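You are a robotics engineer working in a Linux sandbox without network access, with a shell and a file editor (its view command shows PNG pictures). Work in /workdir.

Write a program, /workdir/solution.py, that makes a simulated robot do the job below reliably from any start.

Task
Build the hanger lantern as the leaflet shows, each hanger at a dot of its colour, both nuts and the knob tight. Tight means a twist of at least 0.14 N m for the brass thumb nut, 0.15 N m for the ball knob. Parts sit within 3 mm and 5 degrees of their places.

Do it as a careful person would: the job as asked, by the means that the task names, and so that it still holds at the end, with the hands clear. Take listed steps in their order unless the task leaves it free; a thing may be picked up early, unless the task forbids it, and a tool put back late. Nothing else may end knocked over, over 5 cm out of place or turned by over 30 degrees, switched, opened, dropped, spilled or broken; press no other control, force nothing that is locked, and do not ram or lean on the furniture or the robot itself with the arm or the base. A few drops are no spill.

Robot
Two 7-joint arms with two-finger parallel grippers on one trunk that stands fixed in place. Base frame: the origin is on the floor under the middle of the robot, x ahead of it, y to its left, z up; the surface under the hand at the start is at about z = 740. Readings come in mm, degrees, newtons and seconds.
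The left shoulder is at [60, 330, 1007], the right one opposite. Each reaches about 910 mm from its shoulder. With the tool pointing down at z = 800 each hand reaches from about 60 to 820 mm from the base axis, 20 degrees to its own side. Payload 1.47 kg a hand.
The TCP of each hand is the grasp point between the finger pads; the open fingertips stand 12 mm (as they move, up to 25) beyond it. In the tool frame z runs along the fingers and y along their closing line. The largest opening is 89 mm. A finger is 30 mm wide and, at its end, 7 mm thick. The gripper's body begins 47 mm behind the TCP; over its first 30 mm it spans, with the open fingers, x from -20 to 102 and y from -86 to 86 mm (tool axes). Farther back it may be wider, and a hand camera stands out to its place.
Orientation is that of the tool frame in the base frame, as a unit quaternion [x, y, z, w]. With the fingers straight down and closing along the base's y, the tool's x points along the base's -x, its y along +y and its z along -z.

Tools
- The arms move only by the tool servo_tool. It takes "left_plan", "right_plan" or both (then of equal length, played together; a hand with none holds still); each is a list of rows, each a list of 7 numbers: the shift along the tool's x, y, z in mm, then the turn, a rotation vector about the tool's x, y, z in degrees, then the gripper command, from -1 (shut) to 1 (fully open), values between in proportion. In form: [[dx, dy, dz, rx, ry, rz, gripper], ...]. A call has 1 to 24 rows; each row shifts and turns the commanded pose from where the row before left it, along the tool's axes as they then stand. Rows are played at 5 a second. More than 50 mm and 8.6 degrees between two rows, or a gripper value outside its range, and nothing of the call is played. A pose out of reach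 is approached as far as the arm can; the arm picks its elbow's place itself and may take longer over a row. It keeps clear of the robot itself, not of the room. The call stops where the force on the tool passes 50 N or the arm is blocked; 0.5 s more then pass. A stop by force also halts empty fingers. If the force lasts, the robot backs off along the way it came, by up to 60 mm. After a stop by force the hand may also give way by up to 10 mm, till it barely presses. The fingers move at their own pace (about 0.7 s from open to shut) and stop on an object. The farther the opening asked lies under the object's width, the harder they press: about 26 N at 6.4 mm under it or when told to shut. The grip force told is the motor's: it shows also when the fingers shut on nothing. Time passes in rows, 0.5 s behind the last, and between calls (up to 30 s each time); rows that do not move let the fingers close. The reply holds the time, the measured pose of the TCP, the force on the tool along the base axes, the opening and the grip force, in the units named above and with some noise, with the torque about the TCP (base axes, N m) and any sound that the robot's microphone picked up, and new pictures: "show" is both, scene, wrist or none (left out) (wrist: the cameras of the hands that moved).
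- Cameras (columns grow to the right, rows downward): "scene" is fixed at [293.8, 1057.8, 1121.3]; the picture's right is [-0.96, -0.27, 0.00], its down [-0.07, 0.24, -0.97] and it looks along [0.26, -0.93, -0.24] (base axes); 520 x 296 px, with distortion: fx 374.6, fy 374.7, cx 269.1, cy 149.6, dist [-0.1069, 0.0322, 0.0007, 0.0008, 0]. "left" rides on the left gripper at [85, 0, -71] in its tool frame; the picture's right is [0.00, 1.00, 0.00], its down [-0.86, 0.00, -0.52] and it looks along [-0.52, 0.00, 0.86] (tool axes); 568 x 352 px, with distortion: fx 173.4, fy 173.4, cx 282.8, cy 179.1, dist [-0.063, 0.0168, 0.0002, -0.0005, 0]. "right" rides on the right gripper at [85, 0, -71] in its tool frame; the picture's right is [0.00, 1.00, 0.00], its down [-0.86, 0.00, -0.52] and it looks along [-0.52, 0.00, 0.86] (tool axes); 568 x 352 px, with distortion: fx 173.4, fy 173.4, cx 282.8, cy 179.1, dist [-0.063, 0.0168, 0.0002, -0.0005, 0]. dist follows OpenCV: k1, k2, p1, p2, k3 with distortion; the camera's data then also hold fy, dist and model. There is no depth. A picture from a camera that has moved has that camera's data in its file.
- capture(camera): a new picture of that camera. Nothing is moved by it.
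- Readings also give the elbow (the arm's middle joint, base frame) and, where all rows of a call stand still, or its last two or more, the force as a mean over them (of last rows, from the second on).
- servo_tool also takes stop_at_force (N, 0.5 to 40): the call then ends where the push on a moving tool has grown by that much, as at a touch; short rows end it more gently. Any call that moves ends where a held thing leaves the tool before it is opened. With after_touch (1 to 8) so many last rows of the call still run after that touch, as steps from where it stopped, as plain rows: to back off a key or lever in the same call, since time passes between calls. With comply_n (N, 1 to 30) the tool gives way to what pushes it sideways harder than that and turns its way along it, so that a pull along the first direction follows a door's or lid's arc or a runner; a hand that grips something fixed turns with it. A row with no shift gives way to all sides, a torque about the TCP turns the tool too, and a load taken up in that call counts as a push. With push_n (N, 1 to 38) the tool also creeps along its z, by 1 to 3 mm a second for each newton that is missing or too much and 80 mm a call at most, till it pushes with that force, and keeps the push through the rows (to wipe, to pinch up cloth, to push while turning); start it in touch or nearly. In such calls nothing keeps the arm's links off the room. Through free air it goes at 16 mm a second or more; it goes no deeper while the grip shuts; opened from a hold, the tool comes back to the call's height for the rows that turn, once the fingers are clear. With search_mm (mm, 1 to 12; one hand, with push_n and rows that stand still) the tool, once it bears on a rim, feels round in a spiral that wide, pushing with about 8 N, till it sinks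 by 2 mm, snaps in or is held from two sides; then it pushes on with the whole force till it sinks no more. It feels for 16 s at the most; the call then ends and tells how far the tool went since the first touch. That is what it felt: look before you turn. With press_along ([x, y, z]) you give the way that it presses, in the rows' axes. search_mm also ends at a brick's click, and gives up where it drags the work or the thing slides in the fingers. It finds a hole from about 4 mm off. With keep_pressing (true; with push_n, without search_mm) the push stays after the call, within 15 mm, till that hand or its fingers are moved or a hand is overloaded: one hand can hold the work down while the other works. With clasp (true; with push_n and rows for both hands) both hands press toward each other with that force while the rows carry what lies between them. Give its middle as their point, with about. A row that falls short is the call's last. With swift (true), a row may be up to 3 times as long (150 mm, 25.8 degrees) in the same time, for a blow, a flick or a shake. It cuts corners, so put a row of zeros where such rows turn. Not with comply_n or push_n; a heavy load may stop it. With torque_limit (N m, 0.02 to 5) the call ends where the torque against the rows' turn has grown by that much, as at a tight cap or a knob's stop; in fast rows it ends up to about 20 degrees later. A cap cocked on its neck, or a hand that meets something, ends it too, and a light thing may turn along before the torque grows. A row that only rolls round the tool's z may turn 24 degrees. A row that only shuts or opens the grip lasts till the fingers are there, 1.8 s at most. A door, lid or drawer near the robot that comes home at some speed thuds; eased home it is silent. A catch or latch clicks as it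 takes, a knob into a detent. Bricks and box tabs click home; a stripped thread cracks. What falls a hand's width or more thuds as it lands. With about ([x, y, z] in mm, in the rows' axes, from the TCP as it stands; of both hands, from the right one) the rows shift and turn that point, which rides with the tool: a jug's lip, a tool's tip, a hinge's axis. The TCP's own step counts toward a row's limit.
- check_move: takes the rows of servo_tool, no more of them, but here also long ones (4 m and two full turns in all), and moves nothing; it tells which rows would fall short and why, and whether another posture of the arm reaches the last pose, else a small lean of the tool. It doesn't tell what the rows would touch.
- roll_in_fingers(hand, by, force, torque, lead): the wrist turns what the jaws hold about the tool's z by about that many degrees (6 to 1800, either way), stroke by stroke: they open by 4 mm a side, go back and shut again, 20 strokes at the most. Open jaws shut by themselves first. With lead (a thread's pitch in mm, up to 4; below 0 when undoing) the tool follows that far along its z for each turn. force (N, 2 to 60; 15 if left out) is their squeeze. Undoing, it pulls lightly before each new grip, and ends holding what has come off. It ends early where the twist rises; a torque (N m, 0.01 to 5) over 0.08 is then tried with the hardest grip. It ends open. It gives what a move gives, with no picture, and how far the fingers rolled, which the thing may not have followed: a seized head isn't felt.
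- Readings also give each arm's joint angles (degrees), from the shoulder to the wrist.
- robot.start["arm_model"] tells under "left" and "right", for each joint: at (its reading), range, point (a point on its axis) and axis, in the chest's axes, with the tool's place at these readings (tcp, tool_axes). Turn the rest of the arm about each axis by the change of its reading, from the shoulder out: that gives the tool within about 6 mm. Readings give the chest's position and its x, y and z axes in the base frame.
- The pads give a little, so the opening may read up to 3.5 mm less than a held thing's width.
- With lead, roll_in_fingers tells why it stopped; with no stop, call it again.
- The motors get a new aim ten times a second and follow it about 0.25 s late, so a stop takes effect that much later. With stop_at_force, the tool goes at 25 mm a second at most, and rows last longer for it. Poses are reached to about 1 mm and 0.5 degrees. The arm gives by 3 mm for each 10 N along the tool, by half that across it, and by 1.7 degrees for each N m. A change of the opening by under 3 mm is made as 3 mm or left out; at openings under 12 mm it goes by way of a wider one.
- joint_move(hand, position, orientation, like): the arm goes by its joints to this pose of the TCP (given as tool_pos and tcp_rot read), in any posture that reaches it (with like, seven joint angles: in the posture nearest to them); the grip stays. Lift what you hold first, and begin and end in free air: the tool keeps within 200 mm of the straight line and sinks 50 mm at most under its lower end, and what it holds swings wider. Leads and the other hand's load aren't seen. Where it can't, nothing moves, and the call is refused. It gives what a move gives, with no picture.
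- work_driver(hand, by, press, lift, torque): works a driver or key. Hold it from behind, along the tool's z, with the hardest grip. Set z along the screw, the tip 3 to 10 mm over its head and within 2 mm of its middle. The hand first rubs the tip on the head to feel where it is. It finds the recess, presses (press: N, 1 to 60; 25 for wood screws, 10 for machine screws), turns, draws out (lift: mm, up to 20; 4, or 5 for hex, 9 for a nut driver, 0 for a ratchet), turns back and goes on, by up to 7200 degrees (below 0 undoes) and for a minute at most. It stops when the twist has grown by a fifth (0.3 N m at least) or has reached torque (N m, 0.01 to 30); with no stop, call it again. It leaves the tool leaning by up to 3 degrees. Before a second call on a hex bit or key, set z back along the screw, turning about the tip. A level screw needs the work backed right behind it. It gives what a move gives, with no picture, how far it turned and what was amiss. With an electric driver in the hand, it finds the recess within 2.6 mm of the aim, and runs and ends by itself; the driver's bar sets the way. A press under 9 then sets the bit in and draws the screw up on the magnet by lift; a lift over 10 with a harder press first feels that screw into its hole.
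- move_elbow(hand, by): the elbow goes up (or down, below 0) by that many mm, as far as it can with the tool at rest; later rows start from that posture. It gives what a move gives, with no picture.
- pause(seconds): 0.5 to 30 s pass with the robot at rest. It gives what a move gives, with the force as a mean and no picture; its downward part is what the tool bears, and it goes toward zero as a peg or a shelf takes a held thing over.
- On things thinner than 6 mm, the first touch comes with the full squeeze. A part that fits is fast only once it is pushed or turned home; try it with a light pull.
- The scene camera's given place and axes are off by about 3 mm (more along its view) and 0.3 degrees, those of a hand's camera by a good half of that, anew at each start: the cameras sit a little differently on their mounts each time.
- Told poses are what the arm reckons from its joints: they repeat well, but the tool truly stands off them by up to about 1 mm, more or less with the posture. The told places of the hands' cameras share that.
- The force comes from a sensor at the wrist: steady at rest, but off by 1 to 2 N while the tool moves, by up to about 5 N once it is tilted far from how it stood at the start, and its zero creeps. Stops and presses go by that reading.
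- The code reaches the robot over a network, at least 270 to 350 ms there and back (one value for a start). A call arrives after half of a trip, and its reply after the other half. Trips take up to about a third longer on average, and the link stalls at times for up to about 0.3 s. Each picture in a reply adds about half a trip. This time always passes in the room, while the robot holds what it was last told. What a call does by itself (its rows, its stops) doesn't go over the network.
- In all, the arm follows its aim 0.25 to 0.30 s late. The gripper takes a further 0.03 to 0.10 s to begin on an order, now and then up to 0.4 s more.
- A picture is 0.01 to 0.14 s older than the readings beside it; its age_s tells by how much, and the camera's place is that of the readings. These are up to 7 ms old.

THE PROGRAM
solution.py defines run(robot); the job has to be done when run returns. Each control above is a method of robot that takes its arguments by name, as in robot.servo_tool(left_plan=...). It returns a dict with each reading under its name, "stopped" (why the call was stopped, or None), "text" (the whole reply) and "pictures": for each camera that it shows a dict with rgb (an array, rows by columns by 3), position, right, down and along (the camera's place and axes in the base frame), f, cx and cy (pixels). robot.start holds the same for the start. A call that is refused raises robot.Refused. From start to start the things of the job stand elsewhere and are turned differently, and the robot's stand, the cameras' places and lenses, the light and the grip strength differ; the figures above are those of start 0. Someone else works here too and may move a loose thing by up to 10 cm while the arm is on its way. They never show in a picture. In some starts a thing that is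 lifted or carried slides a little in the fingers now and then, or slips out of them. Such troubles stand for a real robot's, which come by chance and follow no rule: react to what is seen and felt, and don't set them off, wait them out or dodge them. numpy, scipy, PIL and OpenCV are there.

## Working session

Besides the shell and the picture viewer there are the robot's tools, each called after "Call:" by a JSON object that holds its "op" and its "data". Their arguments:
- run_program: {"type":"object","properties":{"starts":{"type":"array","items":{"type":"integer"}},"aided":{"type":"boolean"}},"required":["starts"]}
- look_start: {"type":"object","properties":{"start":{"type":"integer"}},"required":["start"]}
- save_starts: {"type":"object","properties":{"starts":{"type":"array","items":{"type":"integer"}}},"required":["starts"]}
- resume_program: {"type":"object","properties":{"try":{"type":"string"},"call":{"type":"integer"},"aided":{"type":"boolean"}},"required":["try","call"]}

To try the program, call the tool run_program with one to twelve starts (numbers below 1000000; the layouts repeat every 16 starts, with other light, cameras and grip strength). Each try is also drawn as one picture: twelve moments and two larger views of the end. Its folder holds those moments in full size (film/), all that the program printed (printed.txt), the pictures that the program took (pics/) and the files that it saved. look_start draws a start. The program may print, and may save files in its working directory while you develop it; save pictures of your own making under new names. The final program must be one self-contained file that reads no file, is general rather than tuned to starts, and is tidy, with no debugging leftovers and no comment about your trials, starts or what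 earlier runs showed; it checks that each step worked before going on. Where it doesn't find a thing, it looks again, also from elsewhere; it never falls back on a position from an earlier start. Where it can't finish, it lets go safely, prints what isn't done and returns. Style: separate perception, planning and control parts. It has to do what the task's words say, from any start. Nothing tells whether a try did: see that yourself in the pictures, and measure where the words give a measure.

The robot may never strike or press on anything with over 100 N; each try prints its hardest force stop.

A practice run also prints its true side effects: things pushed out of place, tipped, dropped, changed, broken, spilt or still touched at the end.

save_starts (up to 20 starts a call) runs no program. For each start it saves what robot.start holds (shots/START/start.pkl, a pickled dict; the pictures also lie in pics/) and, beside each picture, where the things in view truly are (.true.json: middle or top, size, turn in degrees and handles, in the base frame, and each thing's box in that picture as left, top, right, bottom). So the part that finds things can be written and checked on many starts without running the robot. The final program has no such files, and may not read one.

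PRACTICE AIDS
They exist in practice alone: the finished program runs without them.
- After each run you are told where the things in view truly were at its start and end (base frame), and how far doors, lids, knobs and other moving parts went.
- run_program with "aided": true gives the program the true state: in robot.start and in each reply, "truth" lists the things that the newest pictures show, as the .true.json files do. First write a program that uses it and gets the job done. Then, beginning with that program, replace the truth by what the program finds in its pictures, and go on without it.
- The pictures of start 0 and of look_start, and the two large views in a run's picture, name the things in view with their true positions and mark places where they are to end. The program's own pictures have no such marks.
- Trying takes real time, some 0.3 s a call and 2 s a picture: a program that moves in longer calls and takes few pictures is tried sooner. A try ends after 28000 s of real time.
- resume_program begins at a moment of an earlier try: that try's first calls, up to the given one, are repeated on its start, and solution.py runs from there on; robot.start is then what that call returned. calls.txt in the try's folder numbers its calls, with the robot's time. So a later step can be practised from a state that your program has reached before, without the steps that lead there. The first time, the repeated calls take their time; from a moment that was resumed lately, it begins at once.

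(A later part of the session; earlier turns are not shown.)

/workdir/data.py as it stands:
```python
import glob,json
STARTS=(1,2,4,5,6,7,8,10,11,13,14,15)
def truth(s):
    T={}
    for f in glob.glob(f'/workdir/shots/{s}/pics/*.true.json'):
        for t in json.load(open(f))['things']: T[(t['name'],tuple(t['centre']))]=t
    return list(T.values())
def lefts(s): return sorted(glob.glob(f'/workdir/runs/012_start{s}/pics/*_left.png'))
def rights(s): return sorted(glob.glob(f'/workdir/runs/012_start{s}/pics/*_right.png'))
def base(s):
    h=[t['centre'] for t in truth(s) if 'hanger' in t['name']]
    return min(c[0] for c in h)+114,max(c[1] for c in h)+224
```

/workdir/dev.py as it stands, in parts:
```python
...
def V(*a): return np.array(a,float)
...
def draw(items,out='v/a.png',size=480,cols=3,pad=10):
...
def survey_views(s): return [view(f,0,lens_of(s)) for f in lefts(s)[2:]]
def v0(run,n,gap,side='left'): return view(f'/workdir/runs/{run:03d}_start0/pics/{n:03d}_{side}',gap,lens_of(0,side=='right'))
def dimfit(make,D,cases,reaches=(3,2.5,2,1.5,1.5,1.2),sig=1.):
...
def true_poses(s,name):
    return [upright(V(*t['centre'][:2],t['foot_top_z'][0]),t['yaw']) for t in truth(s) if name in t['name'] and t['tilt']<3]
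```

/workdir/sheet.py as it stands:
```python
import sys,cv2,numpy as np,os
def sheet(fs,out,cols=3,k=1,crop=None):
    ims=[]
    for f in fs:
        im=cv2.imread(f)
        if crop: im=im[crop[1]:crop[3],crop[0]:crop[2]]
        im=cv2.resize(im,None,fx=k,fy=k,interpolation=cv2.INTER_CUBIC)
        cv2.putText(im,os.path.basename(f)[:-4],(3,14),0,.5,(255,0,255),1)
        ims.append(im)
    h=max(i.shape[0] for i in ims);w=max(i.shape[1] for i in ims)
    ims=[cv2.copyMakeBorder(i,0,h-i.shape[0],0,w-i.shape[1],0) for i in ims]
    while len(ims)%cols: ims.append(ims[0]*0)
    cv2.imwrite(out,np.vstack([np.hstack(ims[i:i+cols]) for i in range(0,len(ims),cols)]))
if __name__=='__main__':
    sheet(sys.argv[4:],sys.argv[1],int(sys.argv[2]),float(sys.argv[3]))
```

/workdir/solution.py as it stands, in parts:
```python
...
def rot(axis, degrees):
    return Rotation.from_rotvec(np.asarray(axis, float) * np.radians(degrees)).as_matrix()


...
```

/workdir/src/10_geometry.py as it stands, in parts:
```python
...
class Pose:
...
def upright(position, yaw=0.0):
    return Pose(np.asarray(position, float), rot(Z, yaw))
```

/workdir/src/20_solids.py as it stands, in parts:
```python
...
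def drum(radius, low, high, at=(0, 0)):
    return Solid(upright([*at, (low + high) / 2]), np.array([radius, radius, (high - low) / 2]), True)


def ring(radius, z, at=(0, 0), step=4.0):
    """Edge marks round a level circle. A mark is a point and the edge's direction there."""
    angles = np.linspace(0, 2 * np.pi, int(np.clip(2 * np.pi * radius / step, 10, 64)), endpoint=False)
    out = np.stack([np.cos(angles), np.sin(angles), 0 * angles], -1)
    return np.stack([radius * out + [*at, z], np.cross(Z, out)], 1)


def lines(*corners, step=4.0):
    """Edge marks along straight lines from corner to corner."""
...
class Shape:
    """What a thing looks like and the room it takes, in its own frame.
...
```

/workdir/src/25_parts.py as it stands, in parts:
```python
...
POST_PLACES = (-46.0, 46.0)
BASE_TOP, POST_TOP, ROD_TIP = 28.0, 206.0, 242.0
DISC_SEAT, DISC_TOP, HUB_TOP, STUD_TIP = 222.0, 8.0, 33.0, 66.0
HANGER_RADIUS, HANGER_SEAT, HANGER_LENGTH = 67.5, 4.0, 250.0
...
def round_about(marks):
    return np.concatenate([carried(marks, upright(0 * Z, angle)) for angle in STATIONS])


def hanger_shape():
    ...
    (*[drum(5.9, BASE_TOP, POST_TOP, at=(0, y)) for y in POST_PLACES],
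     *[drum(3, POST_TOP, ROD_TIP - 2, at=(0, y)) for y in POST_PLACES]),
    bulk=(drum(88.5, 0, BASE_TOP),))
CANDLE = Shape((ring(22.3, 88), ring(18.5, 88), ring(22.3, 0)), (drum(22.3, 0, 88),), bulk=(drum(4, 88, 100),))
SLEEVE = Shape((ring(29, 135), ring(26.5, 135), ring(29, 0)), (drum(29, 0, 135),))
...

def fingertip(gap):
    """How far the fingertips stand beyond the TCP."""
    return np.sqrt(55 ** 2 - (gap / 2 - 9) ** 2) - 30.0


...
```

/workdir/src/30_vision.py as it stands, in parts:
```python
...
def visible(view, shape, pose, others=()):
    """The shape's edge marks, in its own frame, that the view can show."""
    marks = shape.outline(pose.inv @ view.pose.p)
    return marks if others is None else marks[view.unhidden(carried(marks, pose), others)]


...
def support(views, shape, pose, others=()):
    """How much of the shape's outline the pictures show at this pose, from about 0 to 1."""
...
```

View /workdir/v/a.png

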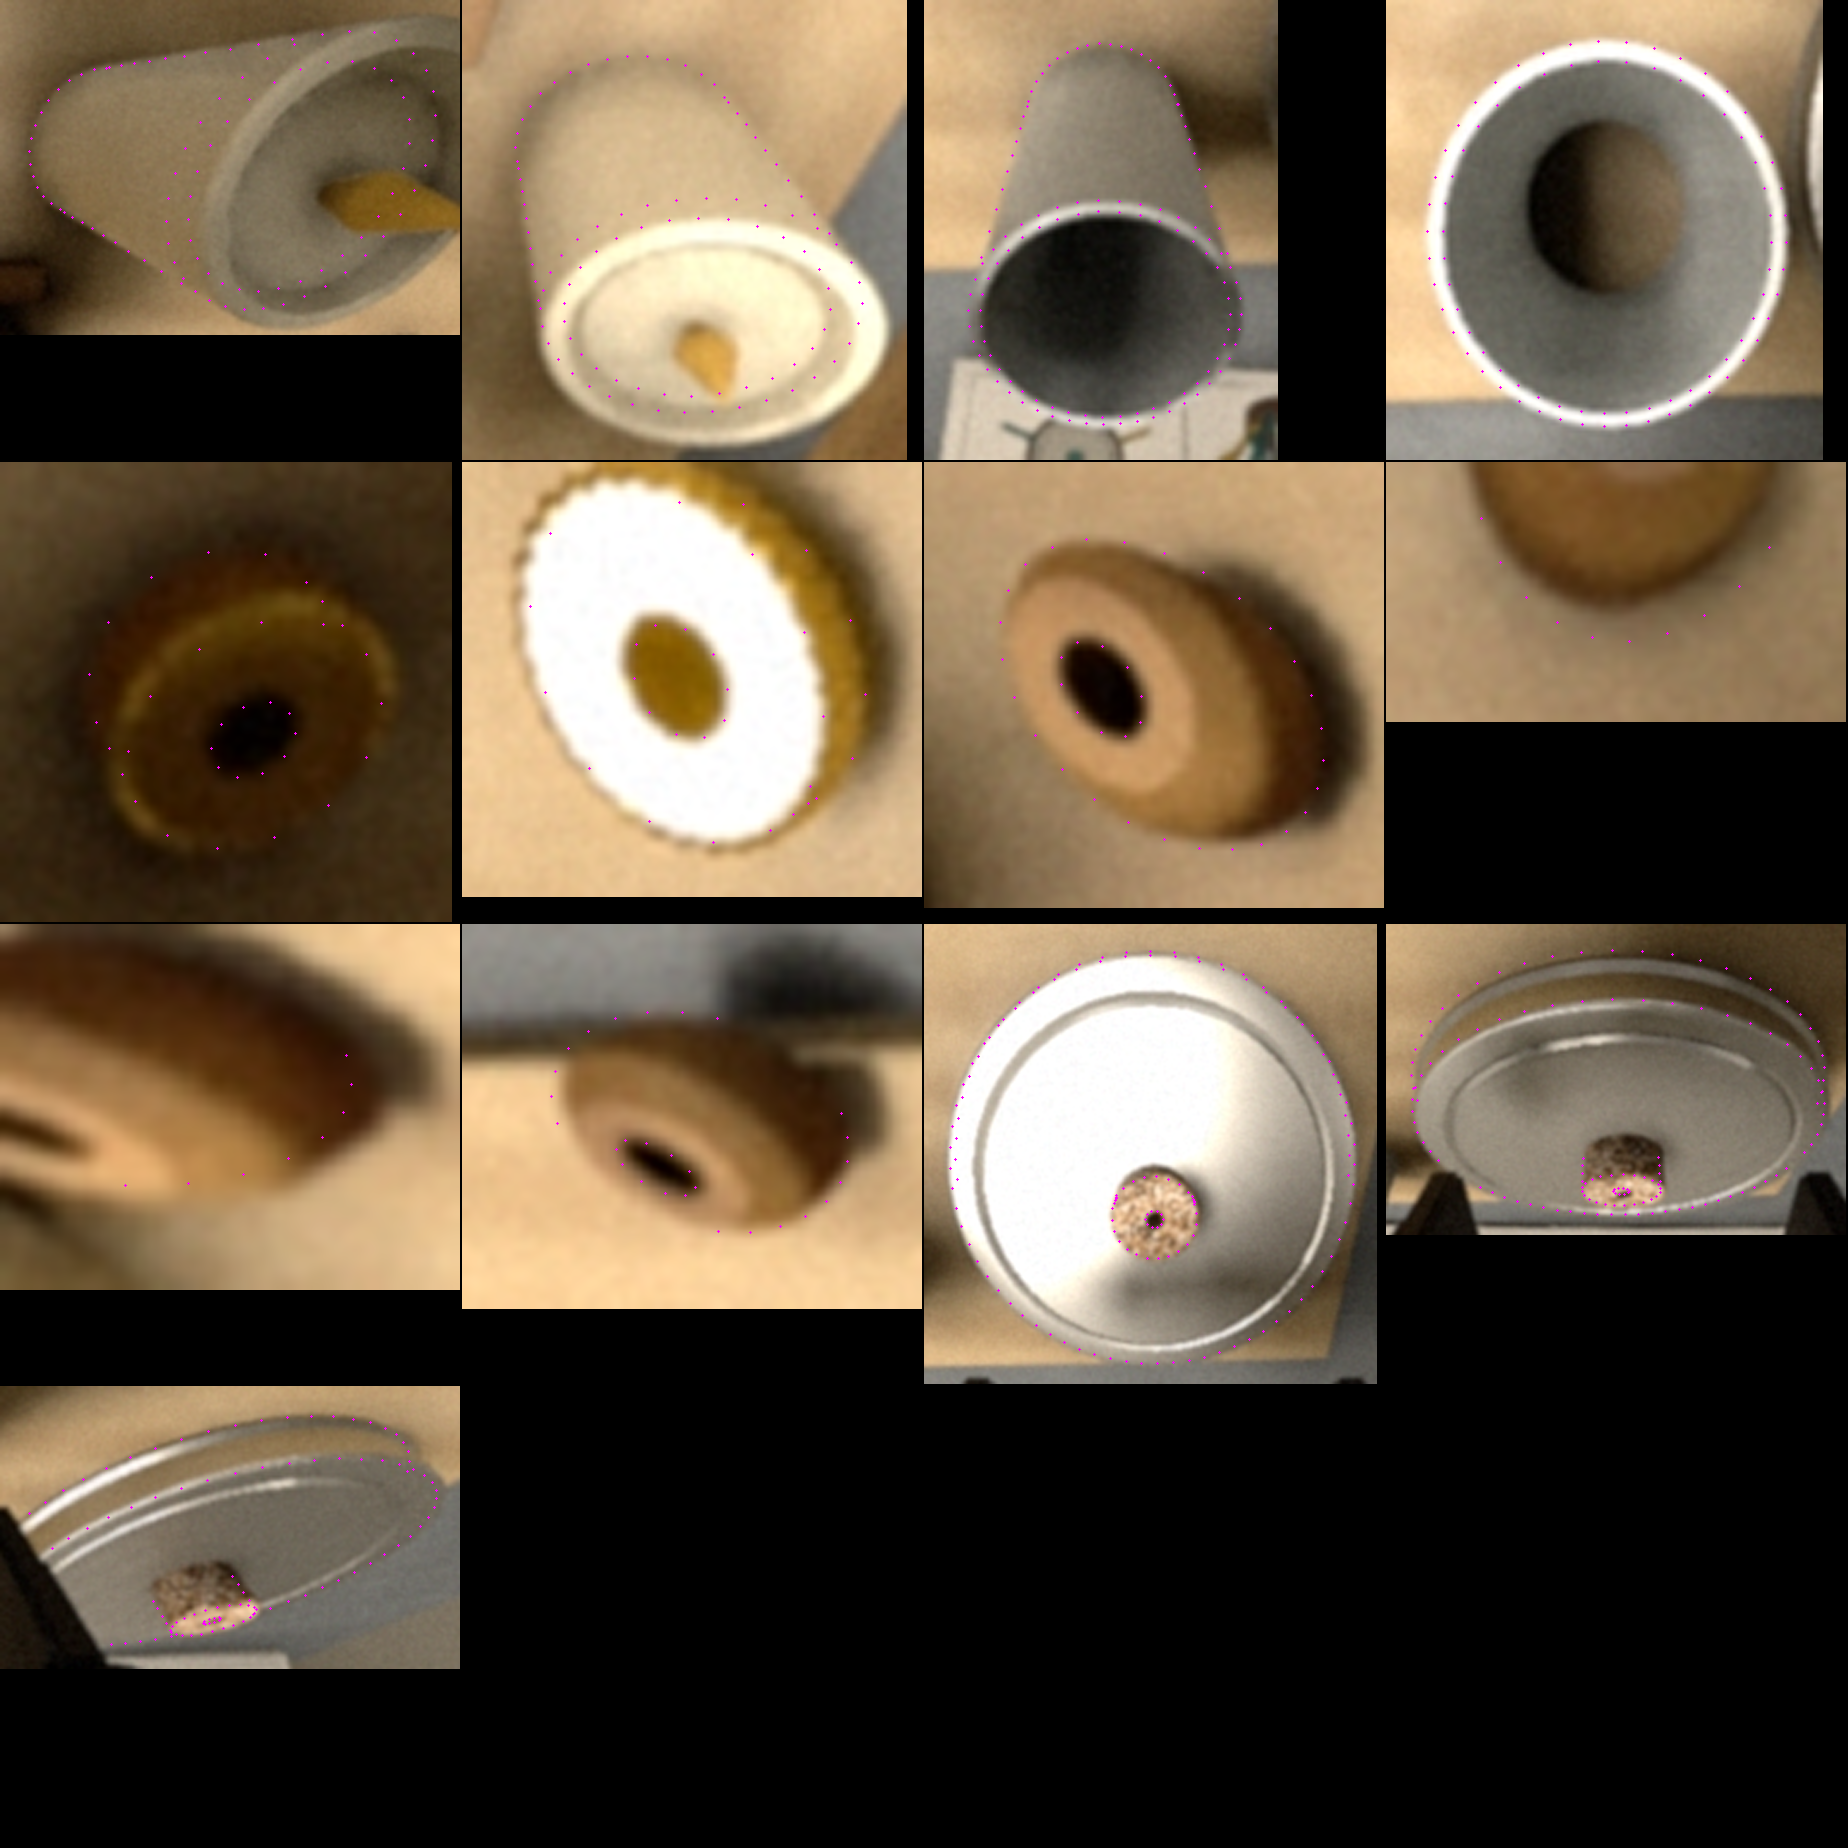

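View /workdir/v/b.png

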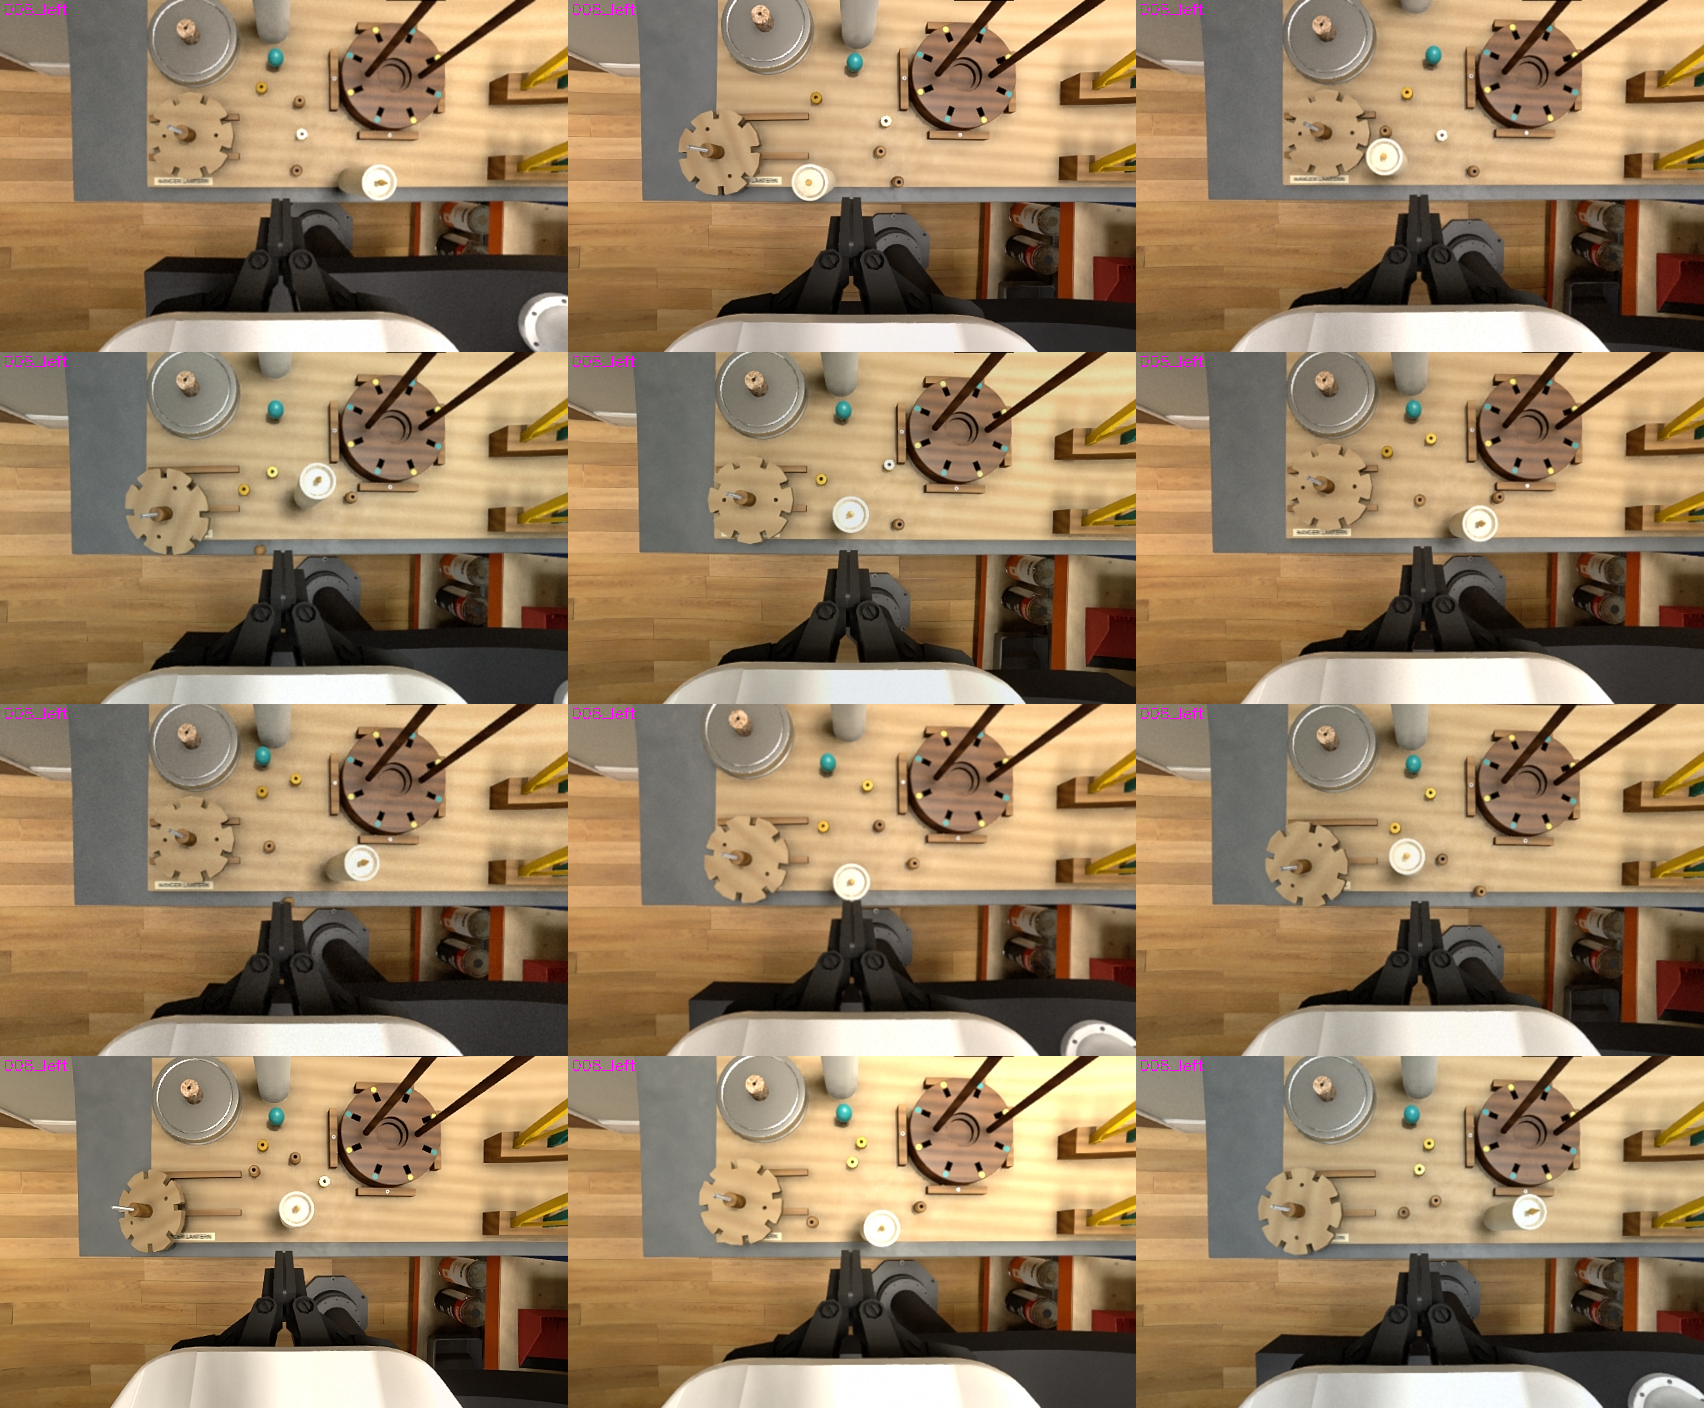

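```bash
cd /workdir && python - <<'E'
from sheet import *
fs=[f'runs/009_start0/pics/{n:03d}_left.png' for n in (83,84,86,90)]+[f'runs/014_start0/pics/{n:03d}_left.png' for n in (199,230,231,233,236,241,324)]+['runs/008_start0/pics/049_left.png']
sheet(fs,'v/a.png',4,2.8,crop=(214,100,354,220))
sheet([f'runs/009_start0/pics/{n:03d}_left.png' for n in (61,65,69)]+[f'runs/014_start0/pics/{n:03d}_left.png' for n in (216,219,223)]+[f'runs/008_start0/pics/{n:03d}_left.png' for n in (6,12,13,22,29,30)],'v/b.png',3,.85)
E
```

```text
[ WARN:0@0.193] global loadsave.cpp:275 findDecoder imread_('runs/009_start0/pics/061_left.png'): can't open/read file: check file path/integrity
Traceback (most recent call last):
  File "<stdin>", line 4, in <module>
  File "/workdir/sheet.py", line 7, in sheet
    im=cv2.resize(im,None,fx=k,fy=k,interpolation=cv2.INTER_CUBIC)
cv2.error: OpenCV(4.12.0) /io/opencv/modules/imgproc/src/resize.cpp:4208: error: (-215:Assertion failed) !ssize.empty() in function 'resize'
```

```bash
cd /workdir && ls runs/009_start0/pics/*left.png runs/008_start0/pics/*left.png | cut -d/ -f2,4 | sed 's/_start0//; s/_left.png//' | tr '\n' ' '; python - <<'E'
from sheet import *
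sheet([f'runs/008_start0/pics/{n:03d}_left.png' for n in (61,65,69)]+[f'runs/014_start0/pics/{n:03d}_left.png' for n in (216,219,223)]+[f'runs/008_start0/pics/{n:03d}_left.png' for n in (6,12,13,22,29,30)],'v/b.png',3,.85) if os.path.exists('runs/008_start0/pics/061_left.png') else print('none')
E
```

```text
008/000 008/006 008/008 008/010 008/012 008/013 008/014 008/016 008/022 008/023 008/026 008/029 008/030 008/032 008/033 008/035 008/041 008/042 008/045 008/049 008/053 008/058 008/059 008/061 008/065 008/069 009/083 009/084 009/086 009/090 009/091 009/093 009/097 009/098 009/101 009/105 009/109 009/112 009/115 
```

View /workdir/v/a.png

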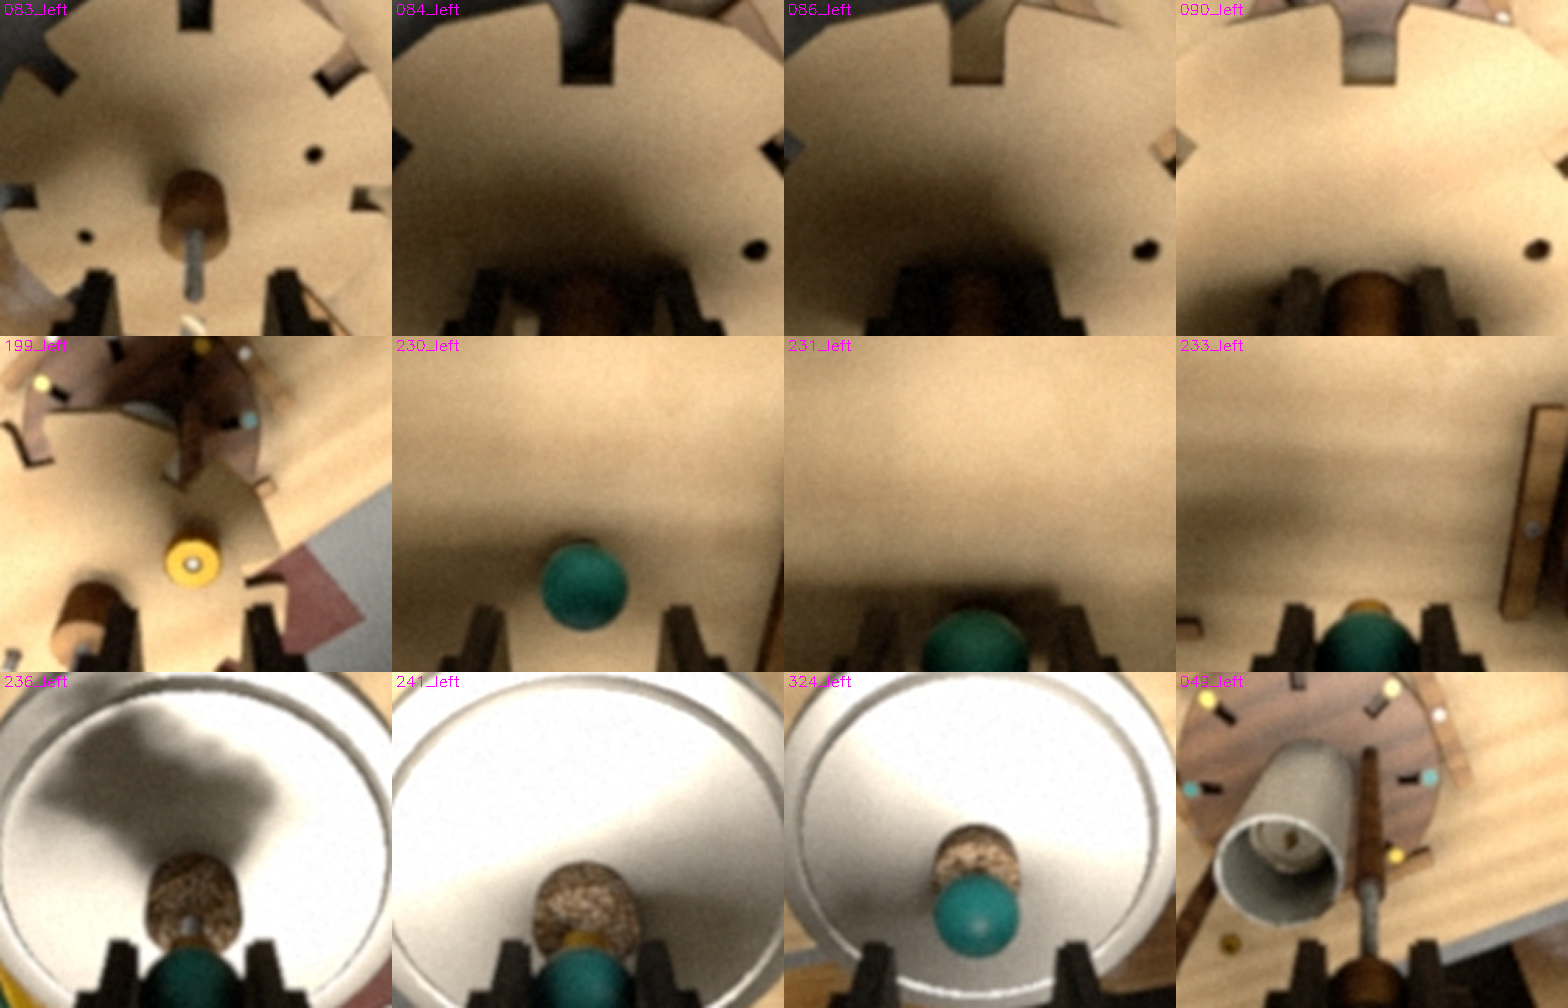

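View /workdir/v/b.png

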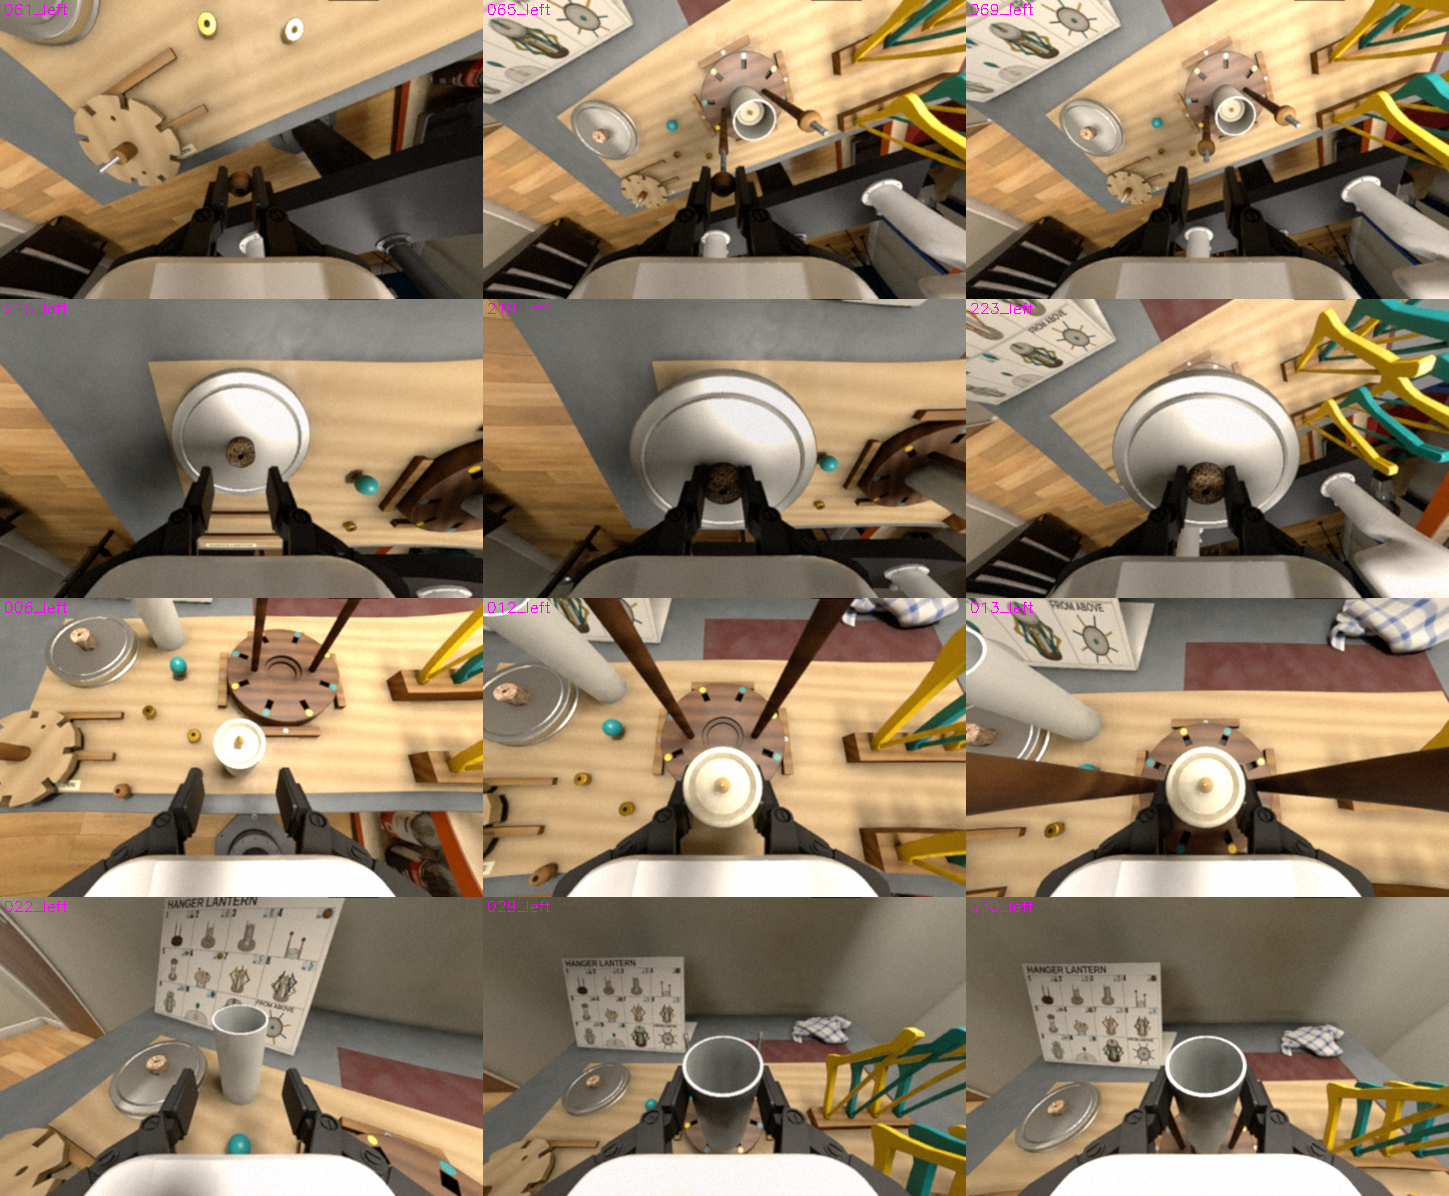

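```bash
cd /workdir && cat > t4.py <<'E'
from dev import *
FL=[2,2,.3,1e-3,1e-3,1e-3]
SV={s:survey_views(s) for s in STARTS}
def cases(name,close,doubt=FL):
    cs=[[SV[s],p,doubt,()] for s in STARTS for p in true_poses(s,name)]
    return [[close,p,doubt,()] for p in true_poses(0,name)]+cs
def C(*ns): return [v0(4,n,88.7) for n in ns]
out=[]
S,P=dimfit(lambda d:Shape((ring(d['R'],d['h']),ring(d['r'],d['h']),ring(d['R'],0)),(drum(d['R'],0,d['h']),)),dict(R=22.3,r=18.5,h=95.5),cases('candle',C(19,12,16)))
out+=[(v,[(S,P[0],())]) for v in C(19)]
cl=C(27,29)+[v0(9,97,35),v0(9,98,35)]
S,P=dimfit(lambda d:Shape((ring(d['R'],d['h']),ring(d['r'],d['h']),ring(d['R'],d['l'])),(drum(d['R'],d['l'],d['h']),)),dict(R=9.6,r=3.1,h=12,l=5),cases('nut',cl)[:8])
out+=[(v,[(S,p,())]) for v in cl[1:3] for p in P[:2] if len(visible(v,S,p))]
S,P=dimfit(lambda d:Shape((ring(d['R'],d['h']),ring(d['g'],d['gh']),ring(d['F'],d['f']),ring(d['c'],d['ch']),ring(d['hole'],d['ch'])),(drum(d['c'],16,33),),bulk=(drum(77,2,13),)),dict(R=79.5,h=14,g=68,gh=15,F=83.5,f=0.5,c=15.3,ch=33.5,hole=3.2),cases('lid',C(43,46,53,29)))
cl=[v0(14,216,45),v0(14,223,32)]
out+=[(cl[0],[(S,fit(cl[:1],S,P[0],[2,2,1,.1,.1,.1]),())])]
def disc(d):
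    c=[(d['v']*.92388,-d['v']*.38268),(d['mx'],-d['my']),(d['fx'],-d['w']),(d['s'],-d['w'])];c+=[(x,-y) for x,y in c[::-1]]
    return Shape((round_about(lines(*[(x,y,d['t']) for x,y in c],step=6.1)),ring(d['hub'],d['hh']),ring(d['hub'],d['t']),ring(d['tr'],d['tip']),*[ring(d['hole'],d['t'],at=(0,y)) for y in(-46,46)]),(drum(d['hub'],8,d['hh']),drum(d['stud'],33,64)),bulk=(drum(58,0,7.5),))
cs=cases('disc',C(35,38,40,32)+[v0(9,83,40)],[2,2,.3,.3,.3,2])
S,P=dimfit(disc,dict(v=76,mx=73.2,my=7.5,fx=69,w=5.3,s=59.5,t=8,hub=11.5,hh=33,tr=2.2,tip=66,hole=3.5,stud=2.8),cs)
print([round(support(c[0],S,p),2) for c,p in zip(cs,P)])
out+=[(v,[(S,P[0],())]) for v in (v0(9,83,40),v0(4,40,88.7))]
cl=[v0(14,230,38)]+C(43,29,50,27)
S,P=dimfit(lambda d:Shape(balls=((d['R'],d['c'],(9,40)),),bulk=(drum(5,0,20),)),dict(R=13,c=18),[[cl,upright([584,177,749]),FL,()]],reaches=(5,4,3,2,2,1.5))
print(P[0].p);out+=[(v,[(S,P[0],())]) for v in cl[:3]]
draw(out,size=380,cols=5)
E
python t4.py
```

```text
{'R': (22.31, 0.02), 'r': (18.96, 0.03), 'h': (97.41, 0.11)} res 0.18
{'R': (8.91, 0.03), 'r': (3.1, 0.04), 'h': (11.94, 0.14), 'l': (2.74, 0.23)} res 0.17
{'R': (79.49, 0.02), 'h': (13.59, 0.1), 'g': (67.61, 0.02), 'gh': (13.57, 0.1), 'F': (83.76, 0.03), 'f': (0.36, 0.12), 'c': (15.25, 0.03), 'ch': (32.58, 0.1), 'hole': (3.11, 0.04)} res 0.21
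{'v': (75.88, 0.06), 'mx': (74.51, 0.08), 'my': (7.09, 0.26), 'fx': (69.23, 0.97), 'w': (5.7, 0.03), 's': (58.44, 0.05), 't': (9.04, 0.11), 'hub': (12.01, 0.03), 'hh': (34.57, 0.13), 'tr': (1.89, 0.05), 'tip': (65.62, 0.15), 'hole': (3.99, 0.22), 'stud': (1.93, 0.05)} res 0.13
[np.float64(0.61), np.float64(0.6), np.float64(0.7), np.float64(0.62), np.float64(0.65), np.float64(0.61), np.float64(0.59), np.float64(0.7), np.float64(0.67), np.float64(0.7)]
{'R': (13.83, 0.04), 'c': (19.25, 0.3)} res 0.22
[585.69 177.36 749.  ]
```

View /workdir/v/a.png

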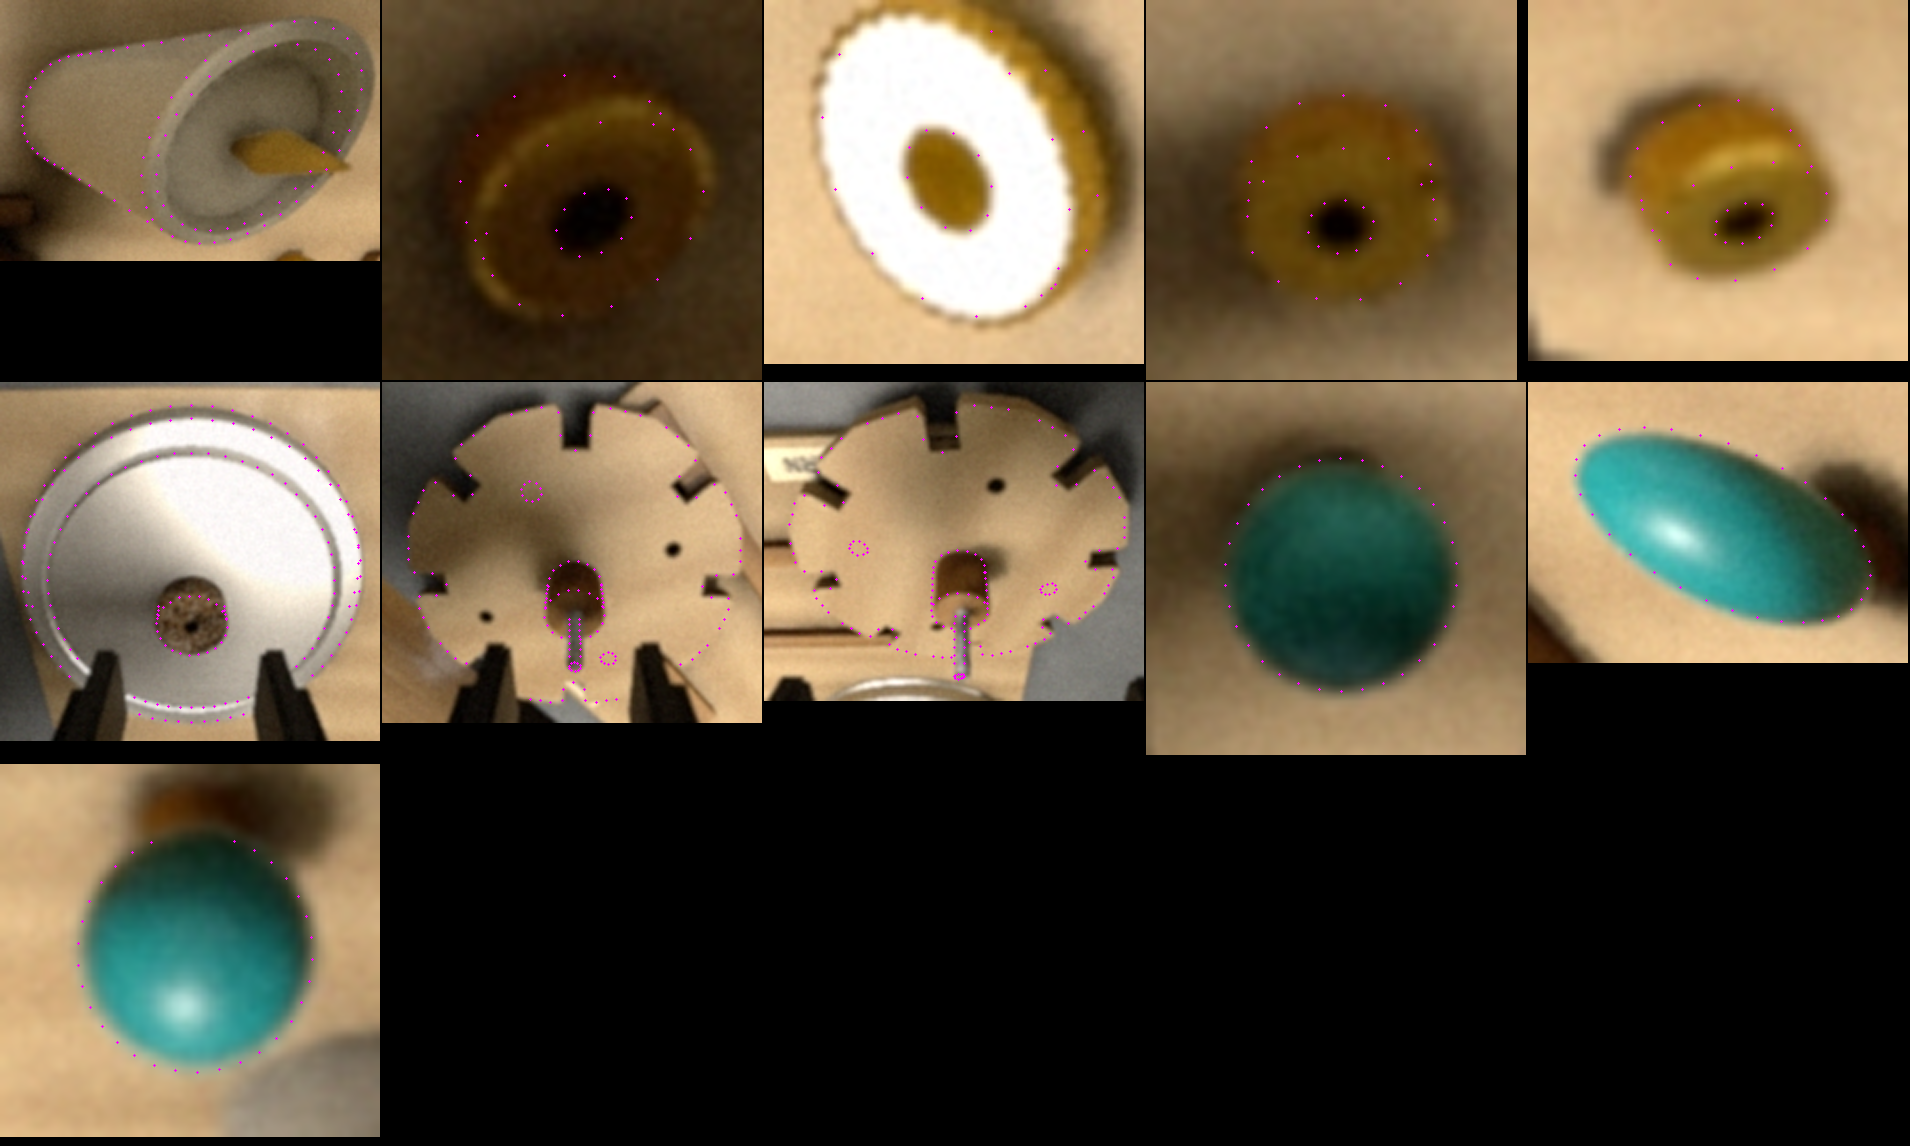

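```bash
cd /workdir && python - <<'E'
s=open('src/25_parts.py').read()
a=s.index('CANDLE = Shape');b=s.index('def fingertip')
s=s[:a]+'''CANDLE = Shape((ring(22.3, 100), ring(19, 100), ring(22.3, 0)), (drum(22.3, 0, 100),), bulk=(drum(4, 100, 114),))
SLEEVE = Shape((ring(29.1, 135), ring(26.7, 135), ring(29.1, 0)), (drum(29.1, 0, 135),))
BEAD = Shape((ring(3.3, 16, step=1.5), ring(3.3, 0, step=1.5)), balls=((10.6, 8, (0.5, 15.5)),),
             bulk=(drum(7, 0, 16), drum(10, 5, 11)))
NUT = Shape((ring(9.4, 11.6, step=2.5), ring(3.1, 12, step=1.5), ring(9.7, 1, step=2.5)), (drum(9.7, 1, 11.4),))
DISC = Shape(
    (round_about(lines(*[(x, y, DISC_TOP) for x, y in (
        (70.1, -29), (74.5, -7.3), (70.5, -5.6), (58.5, -5.6), (58.5, 5.6), (70.5, 5.6), (74.5, 7.3), (70.1, 29))],
        step=6)), ring(12, HUB_TOP), ring(12, DISC_TOP), ring(1.9, STUD_TIP)),
    (drum(12, DISC_TOP, HUB_TOP), drum(2.6, HUB_TOP, STUD_TIP - 1)), bulk=(drum(75, 0, DISC_TOP),))
DISC_HOLES = Shape(tuple(ring(3.5, DISC_TOP, at=(0, y)) for y in POST_PLACES), bulk=DISC.posts)
HANGER = hanger_shape()
LID = Shape((ring(79.5, 13.6), ring(67.6, 13.6), ring(83.7, 0.4), ring(15.3, 33), ring(3.1, 33)),
            (drum(15.3, 15, 33),), bulk=(drum(79, 2, 13.6), drum(83.5, 0, 1)))
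KNOB = Shape(balls=((13.6, 19, (9, 40)),), bulk=(drum(6, 0, 30), drum(11, 11, 27)))


'''+s[b:]
s=s.replace("222.0, 8.0, 33.0, 66.0","222.0, 8.6, 34.0, 66.0").replace("drum(3, POST_TOP, ROD_TIP - 2,","drum(2.6, POST_TOP, ROD_TIP - 1,").replace("bulk=(drum(88.5, 0, BASE_TOP),))","bulk=(drum(89, 0, BASE_TOP),))")
open('src/25_parts.py','w').write(s)
E
cat > t5.py <<'E'
from dev import *
out=[]
H=lambda x,y:Pose(V(x,y,751.5),rot(Y,1))
for n in (57,59,62,66,68,71,73):
    v=v0(4,n,88.7,'right');out.append((v,[(HANGER,H(x,-220),()) for x in(412.5,552.5)]))
v=v0(13,124,36,'right');out.append((v,[(HANGER,H(412.5,-220),())]))
draw([o for o in out if sum(len(visible(o[0],*t)) for t in o[1])],size=470,cols=4,pad=25)
E
python t5.py && echo ok
```

```text
ok
```

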